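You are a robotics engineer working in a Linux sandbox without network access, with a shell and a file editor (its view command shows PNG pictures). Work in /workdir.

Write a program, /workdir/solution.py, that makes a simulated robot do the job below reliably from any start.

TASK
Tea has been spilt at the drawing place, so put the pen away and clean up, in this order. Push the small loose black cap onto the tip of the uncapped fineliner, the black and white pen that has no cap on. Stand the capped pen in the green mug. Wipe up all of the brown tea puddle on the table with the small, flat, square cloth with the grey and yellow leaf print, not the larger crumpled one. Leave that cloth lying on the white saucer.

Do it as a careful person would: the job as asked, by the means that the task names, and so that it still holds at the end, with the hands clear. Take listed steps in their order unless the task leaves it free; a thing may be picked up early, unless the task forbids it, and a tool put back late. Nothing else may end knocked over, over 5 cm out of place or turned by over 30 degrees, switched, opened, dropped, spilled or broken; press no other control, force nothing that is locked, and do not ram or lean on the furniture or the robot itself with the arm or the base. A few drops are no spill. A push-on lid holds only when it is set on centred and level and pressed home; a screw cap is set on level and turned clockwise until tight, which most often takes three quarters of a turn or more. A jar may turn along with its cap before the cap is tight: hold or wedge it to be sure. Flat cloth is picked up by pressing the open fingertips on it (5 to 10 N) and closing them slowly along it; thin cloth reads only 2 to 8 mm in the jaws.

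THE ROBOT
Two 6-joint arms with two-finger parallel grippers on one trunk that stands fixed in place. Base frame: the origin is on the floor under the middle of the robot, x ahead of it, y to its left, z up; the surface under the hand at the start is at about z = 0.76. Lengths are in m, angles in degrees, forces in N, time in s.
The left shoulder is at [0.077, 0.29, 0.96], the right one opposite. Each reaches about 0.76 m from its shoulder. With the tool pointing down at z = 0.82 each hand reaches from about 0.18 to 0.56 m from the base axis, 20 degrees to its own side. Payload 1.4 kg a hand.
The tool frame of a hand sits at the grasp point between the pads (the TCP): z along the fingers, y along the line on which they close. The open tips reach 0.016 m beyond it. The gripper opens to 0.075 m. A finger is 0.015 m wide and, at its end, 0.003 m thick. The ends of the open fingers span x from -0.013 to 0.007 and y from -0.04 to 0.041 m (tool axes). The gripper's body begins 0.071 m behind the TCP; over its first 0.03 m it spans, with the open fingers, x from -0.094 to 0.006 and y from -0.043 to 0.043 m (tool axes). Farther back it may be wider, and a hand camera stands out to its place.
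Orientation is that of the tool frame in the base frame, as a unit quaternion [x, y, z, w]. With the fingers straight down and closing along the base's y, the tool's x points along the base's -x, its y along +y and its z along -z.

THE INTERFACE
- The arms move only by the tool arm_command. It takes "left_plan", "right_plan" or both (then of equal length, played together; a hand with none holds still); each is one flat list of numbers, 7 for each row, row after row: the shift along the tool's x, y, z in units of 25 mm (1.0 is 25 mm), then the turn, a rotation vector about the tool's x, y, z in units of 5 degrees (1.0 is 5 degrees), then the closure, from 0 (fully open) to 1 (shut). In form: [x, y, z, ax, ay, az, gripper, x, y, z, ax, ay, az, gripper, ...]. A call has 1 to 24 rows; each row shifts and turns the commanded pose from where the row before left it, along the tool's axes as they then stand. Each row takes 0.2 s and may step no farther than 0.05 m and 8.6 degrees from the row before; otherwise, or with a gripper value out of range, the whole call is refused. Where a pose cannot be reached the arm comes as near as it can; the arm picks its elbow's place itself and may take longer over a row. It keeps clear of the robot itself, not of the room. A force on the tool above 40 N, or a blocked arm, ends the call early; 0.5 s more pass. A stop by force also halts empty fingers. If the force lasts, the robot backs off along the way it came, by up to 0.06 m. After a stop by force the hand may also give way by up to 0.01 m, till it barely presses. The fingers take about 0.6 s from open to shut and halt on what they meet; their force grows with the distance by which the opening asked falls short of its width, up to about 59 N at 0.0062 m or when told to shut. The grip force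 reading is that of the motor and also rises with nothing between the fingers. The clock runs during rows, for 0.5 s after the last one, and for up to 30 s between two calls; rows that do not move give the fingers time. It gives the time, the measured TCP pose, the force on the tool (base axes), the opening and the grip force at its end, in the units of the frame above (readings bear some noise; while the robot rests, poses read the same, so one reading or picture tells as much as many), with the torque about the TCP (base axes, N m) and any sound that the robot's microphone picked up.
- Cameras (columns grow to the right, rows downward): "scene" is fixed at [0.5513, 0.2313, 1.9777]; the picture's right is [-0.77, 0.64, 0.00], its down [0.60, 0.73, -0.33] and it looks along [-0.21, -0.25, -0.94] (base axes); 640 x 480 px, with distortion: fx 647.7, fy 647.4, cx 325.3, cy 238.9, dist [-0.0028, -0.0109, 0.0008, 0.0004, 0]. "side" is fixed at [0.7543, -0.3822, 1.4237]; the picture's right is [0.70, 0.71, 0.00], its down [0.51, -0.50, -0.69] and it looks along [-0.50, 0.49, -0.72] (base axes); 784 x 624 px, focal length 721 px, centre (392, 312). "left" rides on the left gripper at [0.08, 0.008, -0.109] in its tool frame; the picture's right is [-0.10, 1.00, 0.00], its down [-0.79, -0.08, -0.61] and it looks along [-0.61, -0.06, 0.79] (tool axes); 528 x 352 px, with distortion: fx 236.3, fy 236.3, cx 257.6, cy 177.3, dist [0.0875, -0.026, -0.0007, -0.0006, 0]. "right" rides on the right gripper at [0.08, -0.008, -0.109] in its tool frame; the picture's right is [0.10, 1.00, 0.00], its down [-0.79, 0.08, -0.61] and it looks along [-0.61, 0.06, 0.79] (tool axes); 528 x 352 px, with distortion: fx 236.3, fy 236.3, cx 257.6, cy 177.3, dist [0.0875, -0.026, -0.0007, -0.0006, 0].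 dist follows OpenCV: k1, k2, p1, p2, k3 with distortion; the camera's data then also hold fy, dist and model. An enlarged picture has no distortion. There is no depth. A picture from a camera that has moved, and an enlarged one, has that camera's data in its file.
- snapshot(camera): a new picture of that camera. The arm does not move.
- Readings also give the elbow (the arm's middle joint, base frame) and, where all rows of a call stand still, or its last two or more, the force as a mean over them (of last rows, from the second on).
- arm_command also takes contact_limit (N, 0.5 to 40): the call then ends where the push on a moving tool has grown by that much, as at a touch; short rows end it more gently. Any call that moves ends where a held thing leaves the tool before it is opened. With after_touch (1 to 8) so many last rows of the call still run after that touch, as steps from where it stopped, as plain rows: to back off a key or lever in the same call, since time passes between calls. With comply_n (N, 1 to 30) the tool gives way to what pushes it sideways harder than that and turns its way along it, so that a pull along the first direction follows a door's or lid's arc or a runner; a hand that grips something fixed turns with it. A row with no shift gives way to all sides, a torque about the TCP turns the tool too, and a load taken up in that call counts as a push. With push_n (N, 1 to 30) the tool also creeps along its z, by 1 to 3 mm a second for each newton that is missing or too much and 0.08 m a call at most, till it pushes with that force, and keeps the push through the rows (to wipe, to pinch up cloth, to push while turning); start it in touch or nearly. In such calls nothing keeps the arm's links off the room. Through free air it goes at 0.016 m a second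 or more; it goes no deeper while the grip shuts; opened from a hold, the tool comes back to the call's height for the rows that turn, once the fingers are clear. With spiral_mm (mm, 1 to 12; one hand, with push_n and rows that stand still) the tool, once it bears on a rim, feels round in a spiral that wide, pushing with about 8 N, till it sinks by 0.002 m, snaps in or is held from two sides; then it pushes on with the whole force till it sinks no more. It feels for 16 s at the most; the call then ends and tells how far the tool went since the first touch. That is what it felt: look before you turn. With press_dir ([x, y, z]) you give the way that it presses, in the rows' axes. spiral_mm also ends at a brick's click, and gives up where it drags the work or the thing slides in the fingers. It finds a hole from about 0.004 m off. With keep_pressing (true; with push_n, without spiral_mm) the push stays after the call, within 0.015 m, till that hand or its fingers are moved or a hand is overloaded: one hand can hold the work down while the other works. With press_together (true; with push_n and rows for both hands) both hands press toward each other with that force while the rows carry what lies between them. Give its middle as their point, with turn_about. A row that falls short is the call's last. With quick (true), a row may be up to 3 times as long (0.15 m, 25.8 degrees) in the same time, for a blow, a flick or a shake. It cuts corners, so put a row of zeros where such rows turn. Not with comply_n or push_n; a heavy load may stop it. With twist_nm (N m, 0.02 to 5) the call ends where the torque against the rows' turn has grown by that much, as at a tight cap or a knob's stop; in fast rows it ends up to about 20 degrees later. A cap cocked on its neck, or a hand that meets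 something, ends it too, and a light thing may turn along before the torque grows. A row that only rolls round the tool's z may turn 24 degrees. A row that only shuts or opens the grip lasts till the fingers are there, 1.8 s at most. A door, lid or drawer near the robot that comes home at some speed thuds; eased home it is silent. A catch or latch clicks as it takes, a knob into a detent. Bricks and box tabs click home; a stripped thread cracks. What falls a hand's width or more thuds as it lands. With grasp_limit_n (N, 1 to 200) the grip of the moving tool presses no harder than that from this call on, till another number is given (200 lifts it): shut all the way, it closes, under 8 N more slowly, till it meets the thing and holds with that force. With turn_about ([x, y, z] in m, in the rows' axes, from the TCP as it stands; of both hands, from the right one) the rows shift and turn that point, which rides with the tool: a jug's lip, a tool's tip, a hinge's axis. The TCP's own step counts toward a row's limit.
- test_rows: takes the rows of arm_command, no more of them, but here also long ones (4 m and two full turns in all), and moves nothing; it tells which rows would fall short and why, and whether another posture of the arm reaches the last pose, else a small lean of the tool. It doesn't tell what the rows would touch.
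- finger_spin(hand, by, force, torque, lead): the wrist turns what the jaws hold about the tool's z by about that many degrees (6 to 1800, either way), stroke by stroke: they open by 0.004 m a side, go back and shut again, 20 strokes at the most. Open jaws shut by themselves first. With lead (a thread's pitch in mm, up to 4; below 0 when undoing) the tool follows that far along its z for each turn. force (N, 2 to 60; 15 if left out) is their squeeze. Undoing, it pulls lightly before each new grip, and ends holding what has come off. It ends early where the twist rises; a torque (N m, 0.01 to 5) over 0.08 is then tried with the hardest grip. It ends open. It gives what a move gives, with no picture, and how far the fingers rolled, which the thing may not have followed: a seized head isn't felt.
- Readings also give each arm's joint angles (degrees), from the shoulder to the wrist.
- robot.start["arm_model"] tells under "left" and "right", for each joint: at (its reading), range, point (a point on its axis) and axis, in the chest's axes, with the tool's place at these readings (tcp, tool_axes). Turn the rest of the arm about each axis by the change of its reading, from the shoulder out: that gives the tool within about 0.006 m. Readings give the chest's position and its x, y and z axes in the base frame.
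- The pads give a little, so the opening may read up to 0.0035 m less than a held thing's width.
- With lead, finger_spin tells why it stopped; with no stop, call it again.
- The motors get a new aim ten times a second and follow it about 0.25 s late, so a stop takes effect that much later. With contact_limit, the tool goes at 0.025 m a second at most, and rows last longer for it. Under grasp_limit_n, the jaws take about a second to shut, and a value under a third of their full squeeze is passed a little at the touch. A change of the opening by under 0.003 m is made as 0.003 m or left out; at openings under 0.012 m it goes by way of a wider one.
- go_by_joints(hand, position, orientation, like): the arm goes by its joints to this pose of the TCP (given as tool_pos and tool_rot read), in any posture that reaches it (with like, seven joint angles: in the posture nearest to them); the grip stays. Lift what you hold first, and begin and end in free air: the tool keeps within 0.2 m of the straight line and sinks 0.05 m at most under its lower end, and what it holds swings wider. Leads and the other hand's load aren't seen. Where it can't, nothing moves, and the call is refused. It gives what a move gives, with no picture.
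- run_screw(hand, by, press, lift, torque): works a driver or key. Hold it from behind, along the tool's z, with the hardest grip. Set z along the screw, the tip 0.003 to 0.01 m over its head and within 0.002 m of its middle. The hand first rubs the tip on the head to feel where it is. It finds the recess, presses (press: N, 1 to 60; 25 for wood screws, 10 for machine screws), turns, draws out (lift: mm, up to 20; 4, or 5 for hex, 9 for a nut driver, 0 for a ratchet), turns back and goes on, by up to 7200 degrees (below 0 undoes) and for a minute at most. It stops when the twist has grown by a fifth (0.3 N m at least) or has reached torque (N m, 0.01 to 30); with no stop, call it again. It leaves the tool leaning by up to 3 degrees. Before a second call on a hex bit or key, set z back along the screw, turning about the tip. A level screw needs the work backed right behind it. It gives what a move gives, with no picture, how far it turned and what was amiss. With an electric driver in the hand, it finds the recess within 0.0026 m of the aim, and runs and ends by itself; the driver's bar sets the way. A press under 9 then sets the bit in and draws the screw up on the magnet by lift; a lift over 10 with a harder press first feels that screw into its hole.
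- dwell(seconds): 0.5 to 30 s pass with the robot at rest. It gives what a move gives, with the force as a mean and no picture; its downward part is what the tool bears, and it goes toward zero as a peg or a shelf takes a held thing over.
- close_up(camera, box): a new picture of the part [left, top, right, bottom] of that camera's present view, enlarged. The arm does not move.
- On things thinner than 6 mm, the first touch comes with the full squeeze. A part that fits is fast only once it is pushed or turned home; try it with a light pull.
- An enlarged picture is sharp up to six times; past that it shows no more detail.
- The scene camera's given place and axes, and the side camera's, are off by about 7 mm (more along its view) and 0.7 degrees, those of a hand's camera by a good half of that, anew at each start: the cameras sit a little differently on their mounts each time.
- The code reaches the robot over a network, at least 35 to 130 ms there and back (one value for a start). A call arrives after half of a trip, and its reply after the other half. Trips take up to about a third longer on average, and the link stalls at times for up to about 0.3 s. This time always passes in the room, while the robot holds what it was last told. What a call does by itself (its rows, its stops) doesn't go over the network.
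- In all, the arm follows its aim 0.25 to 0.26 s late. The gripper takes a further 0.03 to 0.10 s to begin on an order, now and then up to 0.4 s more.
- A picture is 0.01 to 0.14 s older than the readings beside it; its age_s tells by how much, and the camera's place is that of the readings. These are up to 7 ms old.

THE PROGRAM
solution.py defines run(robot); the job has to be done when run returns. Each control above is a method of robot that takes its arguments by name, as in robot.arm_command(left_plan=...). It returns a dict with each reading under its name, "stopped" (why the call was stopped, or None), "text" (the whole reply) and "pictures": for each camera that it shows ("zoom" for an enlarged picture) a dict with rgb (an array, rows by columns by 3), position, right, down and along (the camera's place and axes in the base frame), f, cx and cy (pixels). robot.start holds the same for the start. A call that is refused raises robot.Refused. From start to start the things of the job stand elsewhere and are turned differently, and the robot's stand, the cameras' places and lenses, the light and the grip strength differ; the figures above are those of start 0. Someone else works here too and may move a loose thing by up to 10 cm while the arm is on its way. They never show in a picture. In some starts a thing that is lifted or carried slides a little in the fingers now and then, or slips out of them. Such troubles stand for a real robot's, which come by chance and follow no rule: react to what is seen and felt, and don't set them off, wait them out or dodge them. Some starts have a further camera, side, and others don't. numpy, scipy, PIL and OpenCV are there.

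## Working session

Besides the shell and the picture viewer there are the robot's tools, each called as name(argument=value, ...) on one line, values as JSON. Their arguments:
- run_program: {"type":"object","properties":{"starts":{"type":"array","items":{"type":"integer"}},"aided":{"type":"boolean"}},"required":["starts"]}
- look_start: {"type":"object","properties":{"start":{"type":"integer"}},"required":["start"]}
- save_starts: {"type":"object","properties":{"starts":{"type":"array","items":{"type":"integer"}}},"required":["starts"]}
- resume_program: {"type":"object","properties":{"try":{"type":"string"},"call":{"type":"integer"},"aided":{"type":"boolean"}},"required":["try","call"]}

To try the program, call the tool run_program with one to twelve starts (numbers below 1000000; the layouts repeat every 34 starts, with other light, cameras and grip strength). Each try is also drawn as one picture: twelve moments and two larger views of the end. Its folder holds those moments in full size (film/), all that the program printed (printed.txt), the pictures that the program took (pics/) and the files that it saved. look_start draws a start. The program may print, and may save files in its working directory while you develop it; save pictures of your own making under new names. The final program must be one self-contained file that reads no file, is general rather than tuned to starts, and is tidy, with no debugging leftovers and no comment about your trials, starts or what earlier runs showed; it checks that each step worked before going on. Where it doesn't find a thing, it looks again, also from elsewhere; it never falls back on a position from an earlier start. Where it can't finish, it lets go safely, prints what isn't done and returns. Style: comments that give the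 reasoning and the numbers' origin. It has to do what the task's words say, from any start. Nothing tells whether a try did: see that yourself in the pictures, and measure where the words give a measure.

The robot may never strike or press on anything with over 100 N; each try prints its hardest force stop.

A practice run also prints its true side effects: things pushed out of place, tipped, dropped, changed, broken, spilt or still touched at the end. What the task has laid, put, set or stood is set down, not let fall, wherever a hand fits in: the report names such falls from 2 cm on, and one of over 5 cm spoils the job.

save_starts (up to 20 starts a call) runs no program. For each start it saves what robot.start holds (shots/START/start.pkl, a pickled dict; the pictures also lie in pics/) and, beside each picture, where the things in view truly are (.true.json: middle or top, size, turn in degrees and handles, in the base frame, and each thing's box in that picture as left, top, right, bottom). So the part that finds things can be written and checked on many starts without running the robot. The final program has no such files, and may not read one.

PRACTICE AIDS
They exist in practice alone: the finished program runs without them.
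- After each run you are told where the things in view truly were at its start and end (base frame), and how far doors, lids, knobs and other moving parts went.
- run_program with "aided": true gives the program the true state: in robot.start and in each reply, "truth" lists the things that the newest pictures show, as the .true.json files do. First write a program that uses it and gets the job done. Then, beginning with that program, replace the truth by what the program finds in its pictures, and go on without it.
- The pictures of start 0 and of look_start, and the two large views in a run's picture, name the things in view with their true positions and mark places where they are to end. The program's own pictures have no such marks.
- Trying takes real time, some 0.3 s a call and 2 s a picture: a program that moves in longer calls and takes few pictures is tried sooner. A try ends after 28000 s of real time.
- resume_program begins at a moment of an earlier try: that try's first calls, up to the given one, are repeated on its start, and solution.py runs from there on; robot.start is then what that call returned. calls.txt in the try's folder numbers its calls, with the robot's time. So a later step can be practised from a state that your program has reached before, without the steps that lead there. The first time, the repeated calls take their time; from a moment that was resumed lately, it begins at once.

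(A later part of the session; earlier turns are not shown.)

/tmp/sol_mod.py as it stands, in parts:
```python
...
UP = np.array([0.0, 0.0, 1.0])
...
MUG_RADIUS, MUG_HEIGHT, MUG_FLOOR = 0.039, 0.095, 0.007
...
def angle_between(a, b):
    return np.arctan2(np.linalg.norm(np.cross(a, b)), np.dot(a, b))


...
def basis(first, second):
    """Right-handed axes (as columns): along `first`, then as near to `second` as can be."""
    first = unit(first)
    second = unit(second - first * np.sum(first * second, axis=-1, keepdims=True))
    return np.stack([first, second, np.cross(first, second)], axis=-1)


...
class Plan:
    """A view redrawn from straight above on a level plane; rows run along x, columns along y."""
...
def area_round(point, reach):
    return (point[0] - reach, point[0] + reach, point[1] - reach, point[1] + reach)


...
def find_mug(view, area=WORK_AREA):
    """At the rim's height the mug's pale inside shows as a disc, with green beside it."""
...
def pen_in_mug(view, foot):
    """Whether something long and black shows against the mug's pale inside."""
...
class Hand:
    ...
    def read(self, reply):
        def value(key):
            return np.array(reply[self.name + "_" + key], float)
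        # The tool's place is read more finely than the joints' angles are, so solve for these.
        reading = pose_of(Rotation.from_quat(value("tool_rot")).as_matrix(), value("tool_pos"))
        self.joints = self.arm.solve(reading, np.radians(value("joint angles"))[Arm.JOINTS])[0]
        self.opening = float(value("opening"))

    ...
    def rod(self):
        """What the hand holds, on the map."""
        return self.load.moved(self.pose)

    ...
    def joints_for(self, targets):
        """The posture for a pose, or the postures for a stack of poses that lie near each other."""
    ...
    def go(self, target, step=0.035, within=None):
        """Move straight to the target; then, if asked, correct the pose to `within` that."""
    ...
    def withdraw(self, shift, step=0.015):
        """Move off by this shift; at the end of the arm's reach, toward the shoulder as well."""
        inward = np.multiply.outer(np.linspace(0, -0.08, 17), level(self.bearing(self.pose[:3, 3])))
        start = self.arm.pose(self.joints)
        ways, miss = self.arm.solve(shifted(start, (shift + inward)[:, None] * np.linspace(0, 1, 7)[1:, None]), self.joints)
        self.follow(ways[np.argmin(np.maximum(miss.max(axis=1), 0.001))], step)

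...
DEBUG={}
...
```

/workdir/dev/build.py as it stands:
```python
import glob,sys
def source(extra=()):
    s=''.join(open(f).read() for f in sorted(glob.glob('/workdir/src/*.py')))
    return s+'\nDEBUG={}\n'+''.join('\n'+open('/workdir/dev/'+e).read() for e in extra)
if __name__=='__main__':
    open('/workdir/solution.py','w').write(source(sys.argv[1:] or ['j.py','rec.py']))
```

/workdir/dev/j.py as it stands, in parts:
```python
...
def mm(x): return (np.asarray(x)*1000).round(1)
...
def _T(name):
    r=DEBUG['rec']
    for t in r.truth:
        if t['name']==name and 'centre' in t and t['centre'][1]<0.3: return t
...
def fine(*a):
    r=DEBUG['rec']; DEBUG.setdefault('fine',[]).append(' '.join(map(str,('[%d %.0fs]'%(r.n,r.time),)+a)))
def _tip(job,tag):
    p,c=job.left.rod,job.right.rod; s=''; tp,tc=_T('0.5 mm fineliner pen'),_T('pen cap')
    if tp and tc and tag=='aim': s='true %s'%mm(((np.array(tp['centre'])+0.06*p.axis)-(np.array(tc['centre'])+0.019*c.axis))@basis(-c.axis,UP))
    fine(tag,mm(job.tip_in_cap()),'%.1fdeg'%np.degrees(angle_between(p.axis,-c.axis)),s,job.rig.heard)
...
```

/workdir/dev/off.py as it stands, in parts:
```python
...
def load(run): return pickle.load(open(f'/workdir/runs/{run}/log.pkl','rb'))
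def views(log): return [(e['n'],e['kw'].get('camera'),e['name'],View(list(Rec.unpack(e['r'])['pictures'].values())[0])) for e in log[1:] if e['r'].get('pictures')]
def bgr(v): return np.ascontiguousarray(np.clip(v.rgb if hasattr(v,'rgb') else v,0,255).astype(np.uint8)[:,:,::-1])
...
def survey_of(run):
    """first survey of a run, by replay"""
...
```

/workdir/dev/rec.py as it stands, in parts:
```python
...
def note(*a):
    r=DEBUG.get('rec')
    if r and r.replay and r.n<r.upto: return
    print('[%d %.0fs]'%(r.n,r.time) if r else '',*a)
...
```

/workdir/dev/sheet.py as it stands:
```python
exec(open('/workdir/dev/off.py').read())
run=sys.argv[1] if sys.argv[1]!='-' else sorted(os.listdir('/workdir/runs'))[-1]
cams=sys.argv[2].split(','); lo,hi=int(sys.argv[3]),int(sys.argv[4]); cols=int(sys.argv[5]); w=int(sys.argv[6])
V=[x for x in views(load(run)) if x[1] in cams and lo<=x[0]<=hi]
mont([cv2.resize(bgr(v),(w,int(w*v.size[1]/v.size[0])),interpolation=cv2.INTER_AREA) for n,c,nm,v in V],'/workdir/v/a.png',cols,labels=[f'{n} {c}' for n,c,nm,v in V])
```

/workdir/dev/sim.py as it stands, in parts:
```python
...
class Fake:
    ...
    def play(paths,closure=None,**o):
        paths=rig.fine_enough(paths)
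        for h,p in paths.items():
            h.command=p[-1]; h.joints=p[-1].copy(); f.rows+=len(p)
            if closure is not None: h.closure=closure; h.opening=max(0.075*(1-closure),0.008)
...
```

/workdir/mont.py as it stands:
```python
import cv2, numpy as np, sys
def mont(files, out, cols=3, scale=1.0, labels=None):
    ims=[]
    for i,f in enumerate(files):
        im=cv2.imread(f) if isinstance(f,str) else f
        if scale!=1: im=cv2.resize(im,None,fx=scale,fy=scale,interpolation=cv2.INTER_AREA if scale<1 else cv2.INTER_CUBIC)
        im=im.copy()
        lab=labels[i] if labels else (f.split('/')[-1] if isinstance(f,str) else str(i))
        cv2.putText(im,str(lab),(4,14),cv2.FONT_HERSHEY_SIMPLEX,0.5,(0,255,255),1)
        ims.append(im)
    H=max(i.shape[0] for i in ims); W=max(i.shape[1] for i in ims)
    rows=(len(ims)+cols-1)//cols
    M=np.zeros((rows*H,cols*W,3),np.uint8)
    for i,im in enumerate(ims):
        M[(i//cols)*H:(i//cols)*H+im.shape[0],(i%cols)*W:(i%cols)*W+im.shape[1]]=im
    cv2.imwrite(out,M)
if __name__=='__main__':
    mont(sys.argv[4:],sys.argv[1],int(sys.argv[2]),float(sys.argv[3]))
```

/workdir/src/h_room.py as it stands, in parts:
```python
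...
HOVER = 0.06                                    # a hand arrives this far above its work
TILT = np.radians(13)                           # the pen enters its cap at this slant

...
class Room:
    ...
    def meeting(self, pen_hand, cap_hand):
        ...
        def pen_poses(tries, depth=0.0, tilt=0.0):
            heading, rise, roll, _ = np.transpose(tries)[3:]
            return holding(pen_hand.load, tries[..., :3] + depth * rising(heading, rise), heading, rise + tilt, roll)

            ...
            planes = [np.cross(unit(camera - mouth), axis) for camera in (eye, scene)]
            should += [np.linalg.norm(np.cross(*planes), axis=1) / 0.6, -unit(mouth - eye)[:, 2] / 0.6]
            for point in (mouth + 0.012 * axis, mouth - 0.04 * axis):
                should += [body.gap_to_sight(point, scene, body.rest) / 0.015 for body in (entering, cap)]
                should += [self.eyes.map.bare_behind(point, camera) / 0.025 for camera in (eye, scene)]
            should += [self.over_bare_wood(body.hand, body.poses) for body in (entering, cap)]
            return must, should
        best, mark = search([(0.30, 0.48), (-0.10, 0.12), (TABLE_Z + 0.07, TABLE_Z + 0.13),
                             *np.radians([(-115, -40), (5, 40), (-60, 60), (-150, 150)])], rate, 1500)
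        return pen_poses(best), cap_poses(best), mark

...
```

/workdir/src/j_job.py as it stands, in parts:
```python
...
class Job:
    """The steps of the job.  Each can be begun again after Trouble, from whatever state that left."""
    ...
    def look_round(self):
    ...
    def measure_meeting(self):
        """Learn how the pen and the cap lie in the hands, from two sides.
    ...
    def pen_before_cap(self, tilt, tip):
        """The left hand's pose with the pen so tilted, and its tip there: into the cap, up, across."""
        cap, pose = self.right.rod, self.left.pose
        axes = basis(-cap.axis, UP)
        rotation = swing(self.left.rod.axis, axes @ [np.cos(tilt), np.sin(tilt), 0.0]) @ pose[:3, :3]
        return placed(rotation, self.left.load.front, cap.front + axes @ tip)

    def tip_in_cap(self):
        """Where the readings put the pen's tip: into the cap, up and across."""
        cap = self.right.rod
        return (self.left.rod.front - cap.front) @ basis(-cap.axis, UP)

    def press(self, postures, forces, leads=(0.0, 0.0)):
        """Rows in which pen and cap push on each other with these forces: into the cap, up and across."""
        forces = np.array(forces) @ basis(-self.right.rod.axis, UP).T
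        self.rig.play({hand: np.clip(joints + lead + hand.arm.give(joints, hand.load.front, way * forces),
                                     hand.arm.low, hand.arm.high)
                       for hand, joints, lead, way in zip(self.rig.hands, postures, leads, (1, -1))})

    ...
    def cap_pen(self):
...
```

```bash
cd /workdir && python3 - <<'EOF'
def sub(f,a,b,n=1):
    s=open(f).read(); assert s.count(a)>=1,(f,a); open(f,'w').write(s.replace(a,b) if n==0 else s.replace(a,b,n))
sub('src/h_room.py','TILT = np.radians(13) ','TILT = np.radians(28) ')
sub('src/h_room.py','heading, rise + tilt, roll)','heading, rise - tilt, roll)')
sub('src/h_room.py','(-115, -40), (5, 40)','(-115, -40), (5, 45)')
sub('src/j_job.py','basis(-cap.axis, UP)','basis(-cap.axis, -UP)',0)
sub('src/j_job.py','basis(-self.right.rod.axis, UP)','basis(-self.right.rod.axis, -UP)',0)
sub('dev/j.py','basis(-c.axis,UP)','basis(-c.axis,-UP)')
EOF
cat > dev/e10.py <<'EOF'
def peek(job):
    loads=[h.load for h in job.rig.hands]; job.measure_meeting(); t=job.tip_in_cap(); a=np.degrees(angle_between(job.left.rod.axis,-job.right.rod.axis))
    p,c=job.left.rod,job.right.rod; tp,tc=_T('0.5 mm fineliner pen'),_T('pen cap')
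    tru=((np.array(tp['centre'])+0.06*p.axis)-(np.array(tc['centre'])+0.019*c.axis))@basis(-c.axis,-UP) if tp and tc else np.zeros(3)
    for h,l in zip(job.rig.hands,loads): h.load=l
    return '%s t%s r%s %.0f'%(mm(t),mm(tru),mm(job.tip_in_cap()),a)
def trials(job):
    left,right=job.rig.hands; rng=np.random.default_rng(int(abs(left.joints[0])*1e6)); res=[]
    for k in range(8):
        tilt=np.radians([28,20][k%2]); aim=np.array([-0.001,rng.uniform(0.002,0.005),rng.uniform(-0.002,0.002)])
        for short in (0.008,0.0,0.0):
            left.go(job.pen_before_cap(tilt,aim-[short,0,0]),0.01,within=0.0007); job.measure_meeting()
            if not short and np.all(np.abs(job.tip_in_cap()-aim)<[0.002,0.001,0.001]): break
        at=job.tip_in_cap(); out='T%d aim %s'%(np.degrees(tilt).round(),mm(at)); u=0.0027*np.sin(tilt)
        steps=[(tilt,(0.002,at[1],at[2]),(0.3,0,0)),(tilt,(0.002,at[1],at[2]),(2,0,0)),(tilt,(0.002,u,0),(2,-1.2,0)),(tilt*2/3,(0.003,u*2/3,0),(2,-1.2,0)),(tilt/3,(0.003,u/3,0),(2,-1.2,0)),(0.0,(0.003,0,0),(2,-1.2,0))]
        postures=left.joints_for(np.array([job.pen_before_cap(t,tip) for t,tip,_ in steps]))
        steady,leads=right.joints,[h.command-h.joints for h in job.rig.hands]; posture,force=left.joints,np.zeros(3); ok=True
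        for i,(nxt,(_,_,nf)) in enumerate(zip(postures,steps)):
            job.press([np.linspace(posture,nxt,9)[1:],steady],np.linspace(force,nf,9)[1:],leads); posture,force=nxt,nf
            if i in(1,2): out+=' | '+peek(job)
            else: out+=' r%s'%mm(job.tip_in_cap())
            if np.linalg.norm(job.tip_in_cap()[1:])>0.008: ok=False; break
        if ok:
            job.press([left.joints_for(job.pen_before_cap(0.0,(job.tip_in_cap()[0],0,0))),steady],[(3,0,0)]*4,leads)
            t=job.tip_in_cap(); out+=' slide %s'%mm(t); ok=t[0]>0.011 and np.linalg.norm(t[1:])<0.004
        fine('TRIAL','OK  ' if ok else 'FAIL',out); res.append(int(ok))
        job.rig.play({left:np.linspace(left.command,left.joints,3)[1:],right:np.linspace(right.command,steady+leads[1],3)[1:]})
        left.withdraw(0.035*right.rod.axis,0.008)
    note(res); raise KeyboardInterrupt
def experiment(robot):
    job=Job(robot); job.look_round(); job.enter_cap=lambda:trials(job)
    try: job.cap_pen()
    except KeyboardInterrupt: pass
    finally: pickle.dump(DEBUG['crops'],open('crops.pkl','wb')); open('fine.txt','w').write('\n'.join(DEBUG.get('fine',[]))+'\n')
EOF
python3 dev/sim.py 0 3 6 9 12 19 2>&1 | grep "meet\|TROUBLE"; python3 dev/build.py j.py rec.py e10.py
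```

```text
meet 1.31 [ 0.37 -0.    0.86] [-93.  38.  27. 126.] should 1.02
meet 1.31 [ 0.39 -0.1   0.86] [-104.   19.   51.  126.] should 1.00
meet 1.18 [0.43 0.02 0.86] [-87.  29.  39. 119.] should 1.00
meet 1.46 [ 0.37 -0.05  0.86] [-97.  21.  48. 124.] should 1.00
meet 1.39 [ 0.37 -0.03  0.89] [-107.   30.   31.  120.] should 1.01
meet 1.28 [ 0.37 -0.06  0.86] [-69.  38.  37. 118.] should 1.03
```

run_program(starts=[6,9,12,7], aided=true)

```text
start 6: the program ran to its end; ended at 338 s after 277 calls; force stops 0; side effects: press board is still touched; mount card is still touched; liner near is still touched; liner near/cap is still touched; picture: runs/019_start6/film.png
truly, at the start (base frame, m): 0.5 mm fineliner pen middle [0.416, 0.134, 0.765], turned -99.0 degrees; mug top [0.47, -0.182, 0.767], turned -13.0 degrees; leaf print cloth middle [0.442, 0.213, 0.763], its own corners [[0.397, 0.265, 0.762], [0.392, 0.255, 0.766], [0.488, 0.256, 0.766], [0.493, 0.254, 0.762]], 55% lying open; saucer middle [0.329, -0.075, 0.769], turned 10.0 degrees; pen cap middle [0.339, 0.05, 0.779], turned -90.0 degrees; mug middle [0.487, -0.186, 0.807], turned -13.0 degrees; pressed cranesbill middle [0.343, 0.326, 0.773], turned -90.0 degrees; pressed rock rose middle [0.323, 0.356, 0.773], turned -90.0 degrees; pressed flowering sprig middle [0.443, 0.338, 0.773], turned -90.0 degrees; pressed dandelion leaf middle [0.371, 0.385, 0.773], turned -90.0 degrees; flower press board middle [0.396, 0.381, 0.766], turned -91.0 degrees; blotting board middle [0.404, 0.388, 0.772], turned -90.0 degrees; round glass cup middle [0.557, 0.264, 0.794], turned -48.0 degrees; magnifying glass middle [0.4, -0.379, 0.764], turned -90.0 degrees; pressed seed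 head middle [0.344, 0.445, 0.773], turned -90.0 degrees; lemongrass bunch middle [0.592, 0.199, 0.875], turned -90.0 degrees
truly, at the end (base frame, m): 0.5 mm fineliner pen middle [0.312, 0.124, 0.796], turned -173.0 degrees; mug top [0.47, -0.182, 0.767], turned -13.0 degrees; leaf print cloth middle [0.442, 0.213, 0.763], its own corners [[0.397, 0.265, 0.762], [0.392, 0.255, 0.766], [0.488, 0.256, 0.766], [0.493, 0.254, 0.762]], 55% lying open; saucer middle [0.329, -0.075, 0.769], turned 10.0 degrees; pen cap middle [0.354, 0.048, 0.842], turned -136.0 degrees; pressed cranesbill middle [0.341, 0.338, 0.773], turned -93.0 degrees; pressed rock rose middle [0.322, 0.368, 0.773], turned -93.0 degrees; pressed flowering sprig middle [0.441, 0.344, 0.773], turned -93.0 degrees; mug middle [0.487, -0.186, 0.807], turned -13.0 degrees; flower press board middle [0.396, 0.394, 0.766], turned -95.0 degrees; pressed dandelion leaf middle [0.372, 0.396, 0.773], turned -93.0 degrees; blotting board middle [0.404, 0.397, 0.772], turned -93.0 degrees; round glass cup middle [0.557, 0.264, 0.794], turned -48.0 degrees; rubber stamp middle [0.62, -0.07, 0.799], turned -90.0 degrees; lemongrass bunch middle [0.592, 0.199, 0.875], turned -90.0 degrees; lemongrass vase middle [0.622, 0.172, 0.796], turned -90.0 degrees
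truly, parts that move: phone side button slides from 0 (shut) to 1 (open) mm: -0 at the start, -0 to -0 on the way, -0 at the end
[277 338s] [1, 1, 1, 0, 1, 0, 1, 1]

start 9: the program ran to its end; ended at 310 s after 271 calls; force stops 0; side effects: liner near is still touched; liner near/cap is still touched; picture: runs/019_start9/film.png
truly, at the start (base frame, m): 0.5 mm fineliner pen middle [0.466, 0.084, 0.765], turned -99.0 degrees; mug top [0.539, -0.223, 0.767], turned 97.0 degrees; leaf print cloth middle [0.492, 0.163, 0.763], its own corners [[0.447, 0.215, 0.762], [0.442, 0.205, 0.766], [0.538, 0.206, 0.766], [0.543, 0.204, 0.762]], 55% lying open; saucer middle [0.374, -0.28, 0.769], turned -101.0 degrees; pressed seed head middle [0.394, 0.395, 0.773], turned -90.0 degrees; pressed rock rose middle [0.373, 0.306, 0.773], turned -90.0 degrees; pressed dandelion middle [0.448, 0.407, 0.773], turned -90.0 degrees; mobile phone middle [0.447, 0.503, 0.764], turned -89.0 degrees; pressed dandelion leaf middle [0.421, 0.335, 0.773], turned -90.0 degrees; blotting board middle [0.454, 0.338, 0.772], turned -90.0 degrees; flower press board middle [0.446, 0.331, 0.766], turned -91.0 degrees; pressed cranesbill middle [0.393, 0.276, 0.773], turned -90.0 degrees; pen cap middle [0.389, 0.0, 0.779], turned -90.0 degrees; 0.3 mm fineliner pen middle [0.465, 0.59, 0.765], turned -101.0 degrees; magnifying glass middle [0.5, 0.558, 0.764], turned -5.0 degrees; pressed daisy middle [0.523, 0.383, 0.774], turned -90.0 degrees
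truly, at the end (base frame, m): 0.5 mm fineliner pen middle [0.39, -0.024, 0.844], turned -158.0 degrees; mug top [0.539, -0.223, 0.767], turned 97.0 degrees; leaf print cloth middle [0.492, 0.163, 0.763], its own corners [[0.447, 0.215, 0.762], [0.442, 0.205, 0.766], [0.538, 0.206, 0.766], [0.543, 0.204, 0.762]], 55% lying open; saucer middle [0.374, -0.28, 0.769], turned -101.0 degrees; pen cap middle [0.393, -0.123, 0.868], turned -174.0 degrees; mug middle [0.537, -0.205, 0.807], turned 97.0 degrees; pressed cranesbill middle [0.393, 0.276, 0.773], turned -90.0 degrees; rubber stamp middle [0.67, -0.12, 0.799], turned -90.0 degrees; magnifying glass middle [0.45, -0.429, 0.764], turned -90.0 degrees; lemongrass bunch middle [0.642, 0.149, 0.875], turned -90.0 degrees; round glass cup middle [0.607, 0.214, 0.794], turned -48.0 degrees; pressed rock rose middle [0.373, 0.306, 0.773], turned -90.0 degrees; lemongrass vase middle [0.672, 0.122, 0.796], turned -90.0 degrees; pad of herb labels middle [0.66, -0.27, 0.764], turned -90.0 degrees; pressed flowering sprig middle [0.493, 0.288, 0.773], turned -90.0 degrees; flower press board middle [0.446, 0.331, 0.766], turned -91.0 degrees
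truly, parts that move: phone side button slides from 0 (shut) to 1 (open) mm: -0 at the start, -0 to -0 on the way, -0 at the end
[271 310s] [1, 0, 1, 1, 0, 0, 0, 1]

start 12: the program ran to its end; ended at 15 s after 10 calls; force stops 0; side effects: none; picture: runs/019_start12/film.png
truly, at the start (base frame, m): 0.5 mm fineliner pen middle [0.366, 0.134, 0.765], turned -99.0 degrees; mug top [0.45, -0.15, 0.767], turned -90.0 degrees; leaf print cloth middle [0.392, 0.213, 0.763], its own corners [[0.347, 0.265, 0.762], [0.342, 0.255, 0.766], [0.438, 0.256, 0.766], [0.443, 0.254, 0.762]], 55% lying open; saucer middle [0.3, -0.235, 0.769], turned -113.0 degrees; mug middle [0.45, -0.168, 0.807], turned -90.0 degrees; pen cap middle [0.289, 0.05, 0.779], turned -90.0 degrees; pressed cranesbill middle [0.293, 0.326, 0.773], turned -90.0 degrees; magnifying glass middle [0.35, -0.379, 0.764], turned -90.0 degrees; round glass cup middle [0.507, 0.264, 0.794], turned -48.0 degrees; pressed rock rose middle [0.273, 0.356, 0.773], turned -90.0 degrees; pressed flowering sprig middle [0.393, 0.338, 0.773], turned -90.0 degrees; lemongrass bunch middle [0.542, 0.199, 0.875], turned -90.0 degrees; rubber stamp middle [0.57, -0.07, 0.799], turned -90.0 degrees; pad of herb labels middle [0.56, -0.22, 0.764], turned -90.0 degrees; pressed dandelion leaf middle [0.321, 0.385, 0.773], turned -90.0 degrees; flower press board middle [0.346, 0.381, 0.766], turned -91.0 degrees
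truly, at the end (base frame, m): 0.5 mm fineliner pen middle [0.366, 0.134, 0.765], turned -99.0 degrees; mug top [0.45, -0.15, 0.767], turned -90.0 degrees; leaf print cloth middle [0.392, 0.213, 0.763], its own corners [[0.347, 0.265, 0.762], [0.342, 0.255, 0.766], [0.438, 0.256, 0.766], [0.443, 0.254, 0.762]], 55% lying open; saucer middle [0.3, -0.235, 0.769], turned -113.0 degrees; pen cap middle [0.289, 0.05, 0.779], turned -90.0 degrees; round glass cup middle [0.507, 0.264, 0.794], turned -48.0 degrees; pressed cranesbill middle [0.293, 0.326, 0.773], turned -90.0 degrees; pressed flowering sprig middle [0.393, 0.338, 0.773], turned -90.0 degrees; lemongrass bunch middle [0.542, 0.199, 0.875], turned -90.0 degrees; lemongrass vase middle [0.572, 0.172, 0.796], turned -90.0 degrees; pressed rock rose middle [0.273, 0.356, 0.773], turned -90.0 degrees; flower press board middle [0.346, 0.381, 0.766], turned -91.0 degrees; blotting board middle [0.354, 0.388, 0.772], turned -90.0 degrees; pressed dandelion leaf middle [0.321, 0.385, 0.773], turned -90.0 degrees; rose petal middle [0.6, 0.217, 0.763], turned 80.0 degrees; magnifying glass middle [0.35, -0.379, 0.764], turned -90.0 degrees
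truly, parts that move: phone side button slides from 0 (shut) to 1 (open) mm: -0 at the start, -0 to -0 on the way, -0 at the end
Traceback (most recent call last):
  File "solution.py", line 1968, in run
    try: experiment(rec)
         ~~~~~~~~~~^^^^^
  File "solution.py", line 2003, in experiment
    try: job.cap_pen()
         ~~~~~~~~~~~^^
  File "solution.py", line 1666, in cap_pen
    self.fetch(left, "pen")
    ~~~~~~~~~~^^^^^^^^^^^^^
  File "solution.py", line 1565, in fetch
    self.pick(hand, name, rod, axes, back)
    ~~~~~~~~~^^^^^^^^^^^^^^^^^^^^^^^^^^^^^
  File "solution.py", line 1534, in pick
    raise Trouble(f"the {name} has been moved")
<run_path>.Trouble: the pen has been moved

start 7: the program ran to its end; ended at 323 s after 283 calls; force stops 0; side effects: liner near is still touched; liner near/cap is still touched; picture: runs/019_start7/film.png
truly, at the start (base frame, m): 0.5 mm fineliner pen middle [0.466, 0.034, 0.765], turned -99.0 degrees; mug top [0.536, -0.3, 0.767], turned 58.0 degrees; leaf print cloth middle [0.492, 0.113, 0.763], its own corners [[0.447, 0.165, 0.762], [0.442, 0.155, 0.766], [0.538, 0.156, 0.766], [0.543, 0.154, 0.762]], 55% lying open; saucer middle [0.379, -0.23, 0.769], turned 122.0 degrees; pressed seed head middle [0.394, 0.345, 0.773], turned -90.0 degrees; pressed dandelion middle [0.448, 0.357, 0.773], turned -90.0 degrees; mobile phone middle [0.447, 0.453, 0.764], turned -89.0 degrees; pressed rock rose middle [0.373, 0.256, 0.773], turned -90.0 degrees; pressed dandelion leaf middle [0.421, 0.285, 0.773], turned -90.0 degrees; 0.3 mm fineliner pen middle [0.465, 0.54, 0.765], turned -101.0 degrees; blotting board middle [0.454, 0.288, 0.772], turned -90.0 degrees; flower press board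 middle [0.446, 0.281, 0.766], turned -91.0 degrees; magnifying glass middle [0.5, 0.508, 0.764], turned -5.0 degrees; pen cap middle [0.389, -0.05, 0.779], turned -90.0 degrees; pressed cranesbill middle [0.393, 0.226, 0.773], turned -90.0 degrees; mug middle [0.545, -0.285, 0.807], turned 58.0 degrees
truly, at the end (base frame, m): 0.5 mm fineliner pen middle [0.364, 0.031, 0.84], turned -154.0 degrees; mug top [0.536, -0.3, 0.767], turned 58.0 degrees; leaf print cloth middle [0.492, 0.113, 0.763], its own corners [[0.447, 0.165, 0.762], [0.442, 0.155, 0.766], [0.538, 0.156, 0.766], [0.543, 0.154, 0.762]], 55% lying open; saucer middle [0.379, -0.23, 0.769], turned 122.0 degrees; pen cap middle [0.379, -0.055, 0.896], turned -158.0 degrees; pressed cranesbill middle [0.393, 0.226, 0.773], turned -90.0 degrees; pressed rock rose middle [0.373, 0.256, 0.773], turned -90.0 degrees; pressed flowering sprig middle [0.493, 0.238, 0.773], turned -90.0 degrees; flower press board middle [0.446, 0.281, 0.766], turned -91.0 degrees; pressed dandelion leaf middle [0.421, 0.285, 0.773], turned -90.0 degrees; blotting board middle [0.454, 0.288, 0.772], turned -90.0 degrees; round glass cup middle [0.607, 0.164, 0.794], turned -48.0 degrees; mug middle [0.545, -0.285, 0.807], turned 58.0 degrees; pressed seed head middle [0.394, 0.345, 0.773], turned -90.0 degrees; lemongrass bunch middle [0.642, 0.099, 0.875], turned -90.0 degrees; lemongrass vase middle [0.672, 0.072, 0.796], turned -90.0 degrees
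[283 323s] [1, 1, 0, 1, 1, 0, 1, 1]
```

```bash
cd /workdir && for k in 6 9 7; do echo == $k; grep "meeting" runs/019_start$k/fine.txt | tr -s ' '; grep TRIAL runs/019_start$k/fine.txt | tr -s ' ' | sed 's/^.*TRIAL //; s/\[ /[/g' | cut -c1-260; done; cat runs/019_start12/fine.txt
```

```text
== 6
[33 47s] meeting (array([1.98, 2.63, 1.61, 2.22, 2.2 , 1.19, 1.63, 1.36]), array([1.31, 1.25, 0.96, 0.99, 2.68, 1.46, 0.99, 2.73, 1. , 4.03, 1.79, 2.25, 1.01, 1.03]), array([ 0.3283, 0.0565, 0.8344, -1.092 , 0.502 , -0.7074, 2.0615]))
OK T28 aim [-2. 3.2 0.4] r[0.9 2.4 0.7] | [3.5 1.6 0. ] t[1.7 2.3 -0.2] r[5.5 2.4 1.7] 27 | [3.8 1.7 -0. ] t[1.8 2.3 -0.4] r[5.7 1.7 1.1] 27 r[7.2 1. 2.6] r[7.9 0. 3. ] r[11.1 -1.2 2.9] slide [15.1 -0.7 2.1]
OK T20 aim [-1.6 2.2 0.1] r[-0.2 3. -1.8] | [2.2 2.1 -1.2] t[0.9 2.2 -1.4] r[5. 3. -0.1] 20 | [2.4 1.2 -0.7] t[0.1 1.7 -1. ] r[4.9 1.1 0. ] 20 r[7.4 1. 2.6] r[9.4 0.4 2.8] r[11.9 -0.6 2.5] slide [16.3 -0.3 1.5]
OK T28 aim [-2.3 2.9 0.6] r[1.5 1.9 1.4] | [3.1 1.6 -0. ] t[1.3 2.5 0.4] r[5.7 2.9 1.8] 28 | [3.4 1.5 -0.1] t[1.4 1.4 -0.5] r[5.2 1.8 0.8] 28 r[6.3 1.2 2.7] r[8.5 0.3 3.3] r[11.4 -0.9 3.2] slide [15.6 -0.5 2.3]
FAIL T20 aim [-1.4 2.4 -1.3] r[0.3 2.8 -2.3] | [2.2 1.7 -3.1] t[-0.1 2.3 -3. ] r[5. 3.1 -1.7] 20 | [2.2 1.4 -3.4] t[0.5 1.3 -3.2] r[3.8 1.5 -1.1] 20 r[16.5 -8.1 -1.3]
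OK T28 aim [-1.4 2.8 1.5] r[2. 1.3 1.3] | [3.4 1.6 -0. ] t[0.9 1. -0.4] r[5.6 2.2 0.4] 28 | [3.8 1.6 -0.1] t[0.9 1. -0.4] r[5.7 1. 0.1] 28 r[7.2 0.8 1.2] r[8.8 0. 2.4] r[12.5 -1.9 2.4] slide [17.3 -1.2 0.8]
FAIL T20 aim [-1.9 4.3 -1.3] r[2.8 3.3 -3. ] | [2.1 2.2 -2.9] t[-0.7 1.9 -2.7] r[4.7 3.4 -1. ] 21 | [11.5 -11.6 -1.4] t[8.9 -10.9 -0.9] r[13.3 -11.2 0.3] 20
OK T28 aim [-1.3 3.8 2.2] r[1.9 4. 3.2] | [1.9 2.5 3.1] t[0.5 2.5 3.2] r[3.9 3.7 3.3] 28 | [1.9 1. 2.4] t[-0.1 1. 2.8] r[4.5 1.7 2.4] 28 r[5.1 1.8 1.5] r[7.9 0.1 2.5] r[12.1 -1. 2.5] slide [16.9 -0.9 1.2]
OK T20 aim [-2.6 4.8 0. ] r[1.8 2.4 -1.6] | [3.7 1.1 -0.1] t[0.9 1.6 -0.2] r[6.5 2.1 1.2] 20 | [4.4 1.2 -0.1] t[2. 2.3 0.2] r[6.1 0.4 1.2] 20 r[7.1 -0.3 2.2] r[9.4 -0.9 2.4] r[11.1 -2.1 1.8] slide [17.3 -1.2 1.5]
== 9
[37 51s] meeting (array([1.53, 1.81, 2.62, 2.5 , 3.41, 2.09, 1.97, 2.47]), array([1.14, 2.25, 1. , 1.03, 3.67, 2.08, 4.53, 3.86, 1.53, 5.29, 3.46, 3.44, 1.52, 1.47]), array([ 0.3874, -0.094 , 0.8595, -1.5864, 0.3033, 0.991 , 2.2441]))
OK T28 aim [-1.7 4.7 0.9] r[1.7 3.1 1.6] | [2. 2. 1.7] t[-0.5 2.1 3. ] r[4.2 2.8 2.4] 28 | [1.9 1.3 1.6] t[-0.2 1.2 3. ] r[3.9 0.8 2.7] 28 r[6.7 1.2 0.9] r[8.8 1. 1.2] r[11.7 0.4 0.6] slide [17.8 0.8 -1. ]
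FAIL T20 aim [-1.4 1.8 -0.2] r[2.2 0.5 0.6] | [1.9 0.9 1.1] t[-0.4 1.9 2.7] r[5. 0.3 1.4] 20 | [2.4 -3.1 0.5] t[1.2 -3.5 1.5] r[5.6 -3.9 1.4] 20 r[26.9 -20.4 2.5]
OK T28 aim [-1.4 2.3 1. ] r[1.6 3.3 1.2] | [1.5 3.7 1.3] t[-0. 4.1 2. ] r[3.3 3.6 1.5] 27 | [1.8 3. 1.2] t[-0.7 2.9 2.1] r[3.5 1.9 1.5] 28 r[7.1 1.3 0.6] r[9. 0.9 -0.1] r[11.1 0.5 0.4] slide [17.1 1.3 -0.7]
OK T20 aim [-1.8 4.2 1.1] r[2.6 3.6 -0.4] | [2.3 2.9 -0.7] t[-0.9 3.3 0.2] r[5.1 3.3 0.1] 20 | [2.9 1. 0.2] t[1. 0.6 1.1] r[4.6 0.2 0.9] 20 r[7.6 0.8 0.9] r[9.3 0.6 0.6] r[11. 0.2 0. ] slide [14.4 0.8 -0.1]
FAIL T28 aim [-1.1 1.6 -1.1] r[1. 0.5 -1. ] | [1.6 0.8 -1.4] t[0.1 0.1 -1.3] r[4.1 1. -0.5] 27 | [1.8 -1.3 -2.5] t[-0.4 -2.1 -1.7] r[3.5 -2.2 -1. ] 28 r[22.7 -14.4 -0.8]
FAIL T20 aim [-1. 4.8 -1.7] r[1.8 6.5 -0.7] | [7. 8.7 -1.4] t[5.8 9.3 -0.6] r[9.5 8.1 -1.6] 19
FAIL T28 aim [0.5 1.8 0.8] r[1.9 1.2 1.1] | [1.3 1.3 2.9] t[-0.3 1.3 4.2] r[4.2 1.3 2.6] 28 | [2. -1.9 3.8] t[0.5 -1.2 5.3] r[5. -2.5 4. ] 28 r[25.4 -12.9 3.6]
OK T20 aim [-0. 5.8 -3.4] r[2.9 4.1 -3.4] | [1.9 3.5 -1.6] t[-0.2 4.8 0. ] r[4.3 3.8 -3. ] 19 | [3.6 1. 0.1] t[1.7 1.8 1.6] r[5.1 0.2 0.1] 19 r[7.6 0.4 -0.7] r[9.9 0.4 -0.9] r[12.1 -0.1 -0.7] slide [16.7 0.5 -2.4]
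== 7
[38 50s] meeting (array([2.44, 3.81, 2.62, 2.31, 3.3 , 1.66, 2.06, 2.43]), array([1.97, 2.12, 1.03, 1.3 , 2.74, 1.84, 2.92, 1.5 , 1.71, 4.75, 1.18, 1.58, 1. , 1.14]), array([ 0.385 , -0.0437, 0.8736, -1.459 , 0.5821, 0.489 , 2.3864]))
OK T28 aim [-1.8 4.5 -2.4] r[2.1 4.1 -2.1] | [1.4 3.6 -1.5] t[0.1 3.3 -2. ] r[4. 4.7 -1.7] 28 | [2. 2.5 -0.4] t[0.7 2.6 0.1] r[4.2 2.4 0.2] 28 r[7.4 1.7 1.4] r[8.9 1.7 2. ] r[12.5 1.6 1.8] slide [17.6 2. -0.6]
OK T20 aim [-0.2 4.2 0.4] r[1.3 4. 0.6] | [1.8 2.4 0.3] t[-0.4 2.3 0. ] r[4.8 3.5 1. ] 20 | [4.2 1.1 0.1] t[2.6 1.2 0.6] r[6.2 1.2 1.4] 20 r[7.2 0.9 2.3] r[9.2 1.1 2.5] r[11.3 1. 2. ] slide [17.2 2. 0.4]
FAIL T28 aim [-0.9 2.7 -1.3] r[1.5 1.7 -1.8] | [1.5 1.1 -1.7] t[-0.1 0.2 -1.5] r[3.7 1.9 -1.3] 28 | [1.5 -0.9 -2.4] t[-0.4 -1.6 -2.4] r[3.3 -0.7 -1.3] 29 r[14.6 -7.6 1.3] r[25. -17. 3.1]
OK T20 aim [-1.5 2.2 -2.1] r[1.7 2.9 -1.6] | [1.8 2.6 -1.4] t[0.2 2.3 -1.4] r[3.8 3.2 -1.2] 20 | [1.7 1.4 -1.4] t[-0.6 1.6 -1.5] r[2.9 0.7 0.8] 20 r[7.1 1.4 1.6] r[10. 1.7 2.4] r[13.2 1.3 2.3] slide [18.4 2.6 0.3]
OK T28 aim [-0.5 3.9 -1. ] r[0.6 3.8 -1.9] | [1.6 2.9 -0.8] t[0.8 2.4 -1. ] r[5.3 3.9 -1.8] 28 | [3. 1.2 0. ] t[1.6 1.4 0. ] r[5.4 1.1 0.7] 28 r[6.7 0.7 1.2] r[8.2 0.7 0.1] r[9.2 0.7 0.3] slide [12.7 2.3 -1.5]
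FAIL T20 aim [-2.7 3.1 -1.7] r[1.7 2.5 -2.3] | [1.9 1.8 -2.9] t[-0.6 1.7 -3.8] r[4.1 2.2 -2.3] 20 | [2.5 -2.8 -4. ] t[0.9 -2.7 -3.8] r[4.1 -2.9 -1.7] 21 r[31.6 -18. 3.9]
OK T28 aim [-0.9 2.5 -0.8] r[1.9 2.6 -0.7] | [1.7 2.3 -0.1] t[0.1 1.4 -0.4] r[3.8 3. -0.3] 28 | [3.2 1.3 0.1] t[1.6 0.9 0.4] r[4.9 0.9 0.6] 28 r[5.6 1.5 1.8] r[8. 1.9 1.5] r[11.1 1.9 1.4] slide [14. 3.2 -0.4]
OK T20 aim [-2. 2.3 0.7] r[3.3 1.5 0.3] | [4.6 1.1 -0. ] t[2.9 0.3 0. ] r[7.1 1.8 0.4] 20 | [5.3 1.2 0. ] t[3.8 0.7 -0. ] r[7.1 1.3 0.4] 20 r[9. 1.1 0.2] r[11.6 1.2 0.6] r[13. 1. 1.7] slide [17.1 2.3 0.2]
[10 14s] pick pen loc True (153, 262) moved [0.2 0.1] 0.1deg c 0.21 {'mug': 0.0, 'saucer': 0.0, 'cloth': 0.0}
```

View /workdir/runs/019_start6/film.png

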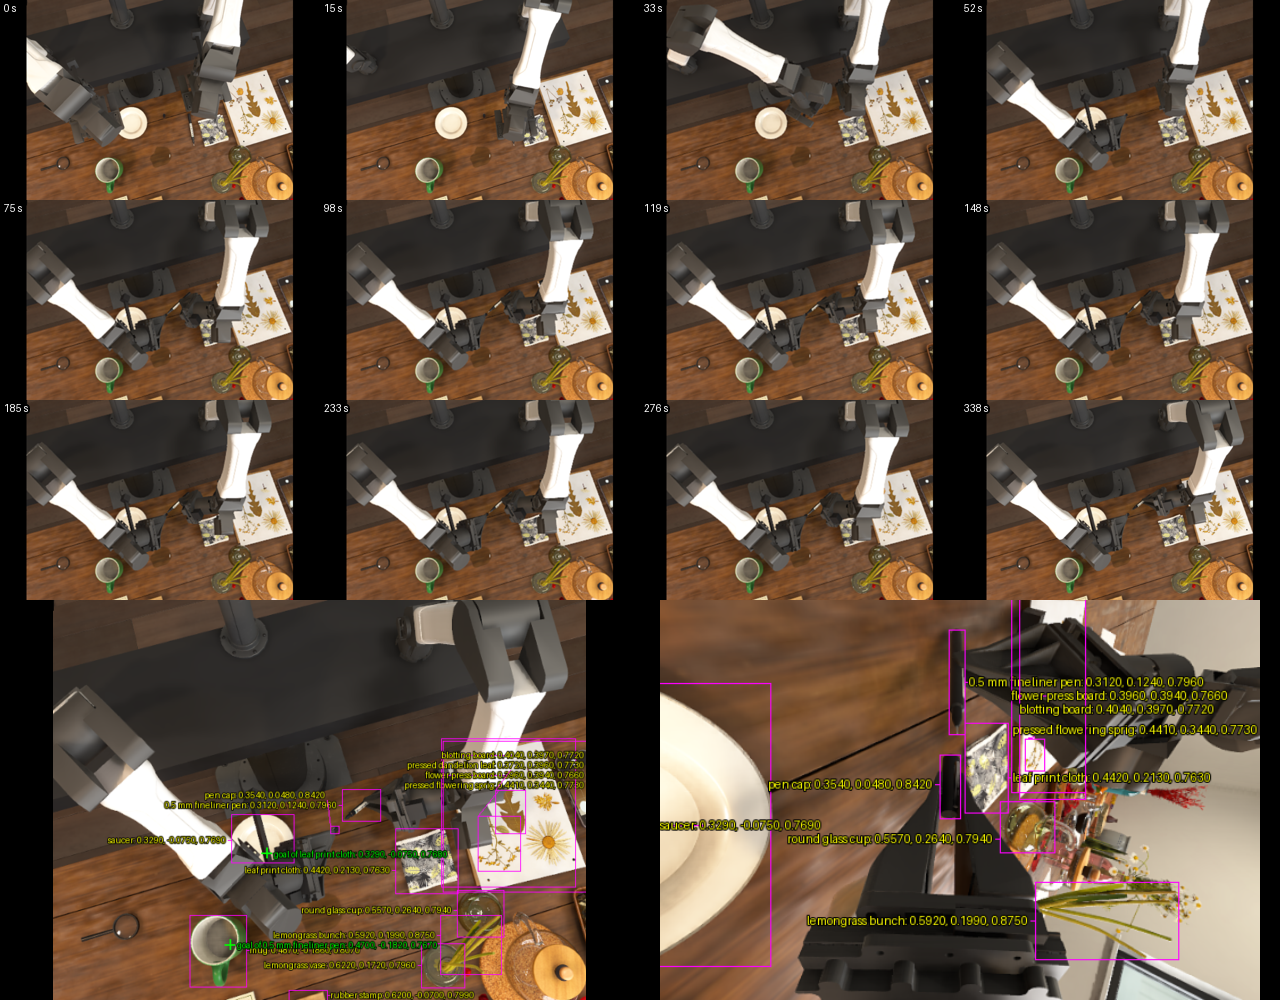

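```bash
cd /workdir
python3 dev/sheet.py 019_start12 left 0 20 1 800; cp v/a.png v/b.png; grep -h " pick " runs/018*/fine.txt | awk '{for(i=1;i<=NF;i++) if($i=="c") printf "%s:%s ",$4,$(i+1)}'; echo; python3 - <<'EOF'
import pickle,cv2,numpy as np
a=cv2.imread('/workdir/v/b.png'); c=pickle.load(open('/workdir/runs/019_start12/crops.pkl','rb'))[0][1]
cv2.imwrite('/workdir/v/a.png',np.hstack([a,cv2.resize(c,(a.shape[0],)*2)]))
EOF
```

```text
pen:0.57 pen:0.60 cap:0.75 cap:0.81 pen:0.57 pen:0.64 cap:0.82 cap:0.83 pen:0.64 pen:0.70 cap:0.69 cap:0.59 pen:0.61 pen:0.61 cap:0.83 cap:0.81 pen:0.53 pen:0.50 cap:0.49 cap:0.54 pen:0.63 pen:0.56 cap:0.80 cap:0.80 pen:0.65 pen:0.65 cap:0.44 cap:0.58 pen:0.68 pen:0.68 cap:0.44 cap:0.57 
```

View /workdir/v/a.png

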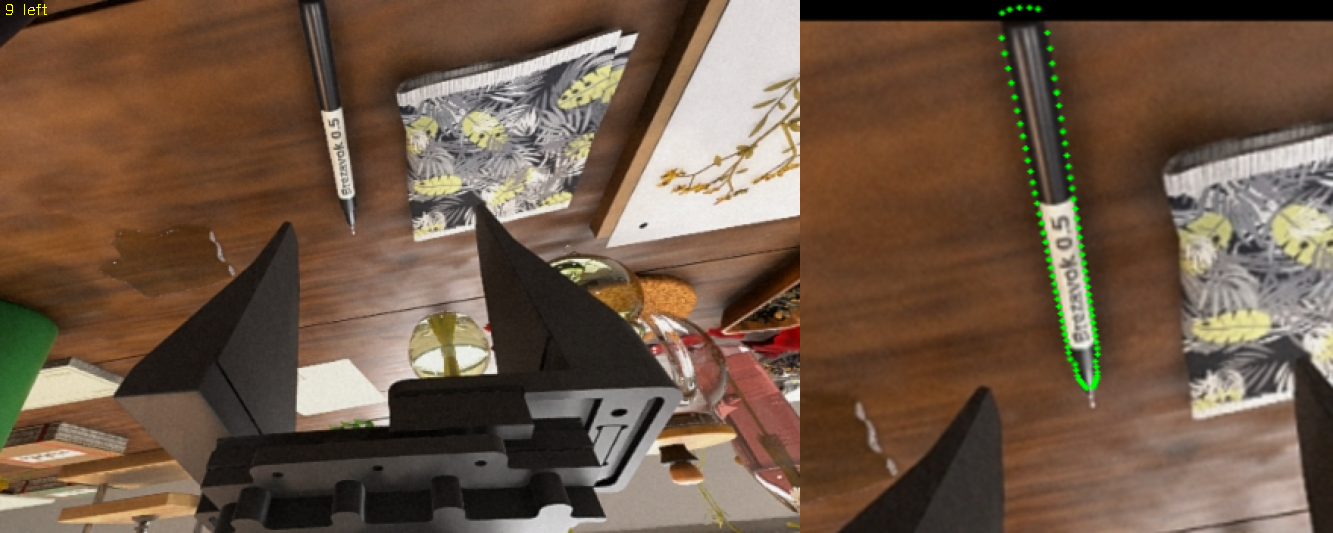

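```bash
cd /workdir && cat > dev/t10.py <<'EOF'
exec(open('/workdir/dev/off.py').read())
ims=[];lab=[]
for k,n in((2,107),(3,87)):
    v=[x for x in views(load(f'018_start{k}')) if x[0]==n][0][3]; ims.append(cv2.resize(bgr(v)[:,80:560],(300,300))); lab.append(str(k))
    mug=find_mug(survey_of(f'018_start{k}')); print(pen_in_mug(v,mug.foot),DEBUG['in mug'])
    p=Plan(v,area_round(mug.foot,0.06),MUG_HEIGHT,0.0004); ims.append(cv2.resize(bgr(p.rgb),(300,300))); lab.append(str(k))
for k,idx in((7,(0,1,2,3,-2,-1)),(9,(0,1,2,3,-2,-1)),(10,(0,1,2,3))):
    c=[x for x in pickle.load(open(f'runs/018_start{k}/crops.pkl','rb')) if 'tea' in x[0] or 'after' in x[0]]
    for i in idx: ims.append(c[i][1]); lab.append(f'{k}:'+c[i][0])
mont(ims,'/workdir/v/a.png',4,labels=lab)
EOF
python3 dev/t10.py; grep "wipe (" runs/018_start9/fine.txt | head -5;  grep "wipe (" runs/018_start7/fine.txt | head -5; grep "cloth marks" runs/018_start{7,9,10}/fine.txt
```

```text
False 0
False 24
[182 257s] wipe (array([1.01, 0.99]), array([1.48, 0.99, 0.92, 0.77, 0.91]), array([-0.1399, 29.1474, -3.7908]))
[193 286s] wipe (array([1.16, 1.01]), array([1.42, 1.03, 0.92, 0.62, 0.83]), array([-0.1365, 35.3928, -6.9628]))
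[206 325s] wipe (array([1.  , 1.44]), array([1.94, 1.4 , 0.99, 0.93, 0.99]), array([ 0.5182, 22.8949, -0.3627]))
[215 343s] wipe (array([1.01, 1.44]), array([1.94, 1.4 , 0.99, 0.93, 0.99]), array([ 0.5175, 22.8949, -0.3627]))
[224 360s] wipe (array([1.  , 1.44]), array([1.91, 1.38, 0.99, 0.93, 0.98]), array([ 0.5393, 22.7711, -0.9098]))
[153 216s] wipe (array([1.04, 1.44]), array([1.39, 1.34, 1.  , 0.96, 0.97]), array([ 0.3768, 21.5866, -1.3337]))
[165 246s] wipe (array([1.04, 1.44]), array([1.33, 1.23, 0.98, 0.91, 0.98]), array([ 0.2526, 23.4176,  0.6095]))
[178 284s] wipe (array([1.03, 1.44]), array([1.55, 1.59, 1.  , 0.9 , 0.96]), array([ 0.4513, 23.8163, -1.5061]))
[187 298s] wipe (array([1.01, 1.44]), array([1.66, 1.58, 0.99, 0.91, 0.96]), array([ 0.3635, 23.5989,  1.7204]))
[196 312s] wipe (array([1.04, 1.45]), array([1.4 , 1.56, 0.96, 0.89, 0.98]), array([ 0.7301, 24.3282, -0.9132]))
runs/018_start7/fine.txt:[135 178s] cloth marks {'left': array([1.23, 0.94, 0.98]), 'right': array([0.99, 1.11, 1.92])}
runs/018_start9/fine.txt:[163 220s] cloth marks {'left': array([ 1.23,  1.02, -0.09]), 'right': array([0.98, 1.01, 1.84])}
runs/018_start10/fine.txt:[162 209s] cloth marks {'left': array([ 1.23,  0.98, -0.83]), 'right': array([0.47, 1.15, 1.24])}
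```

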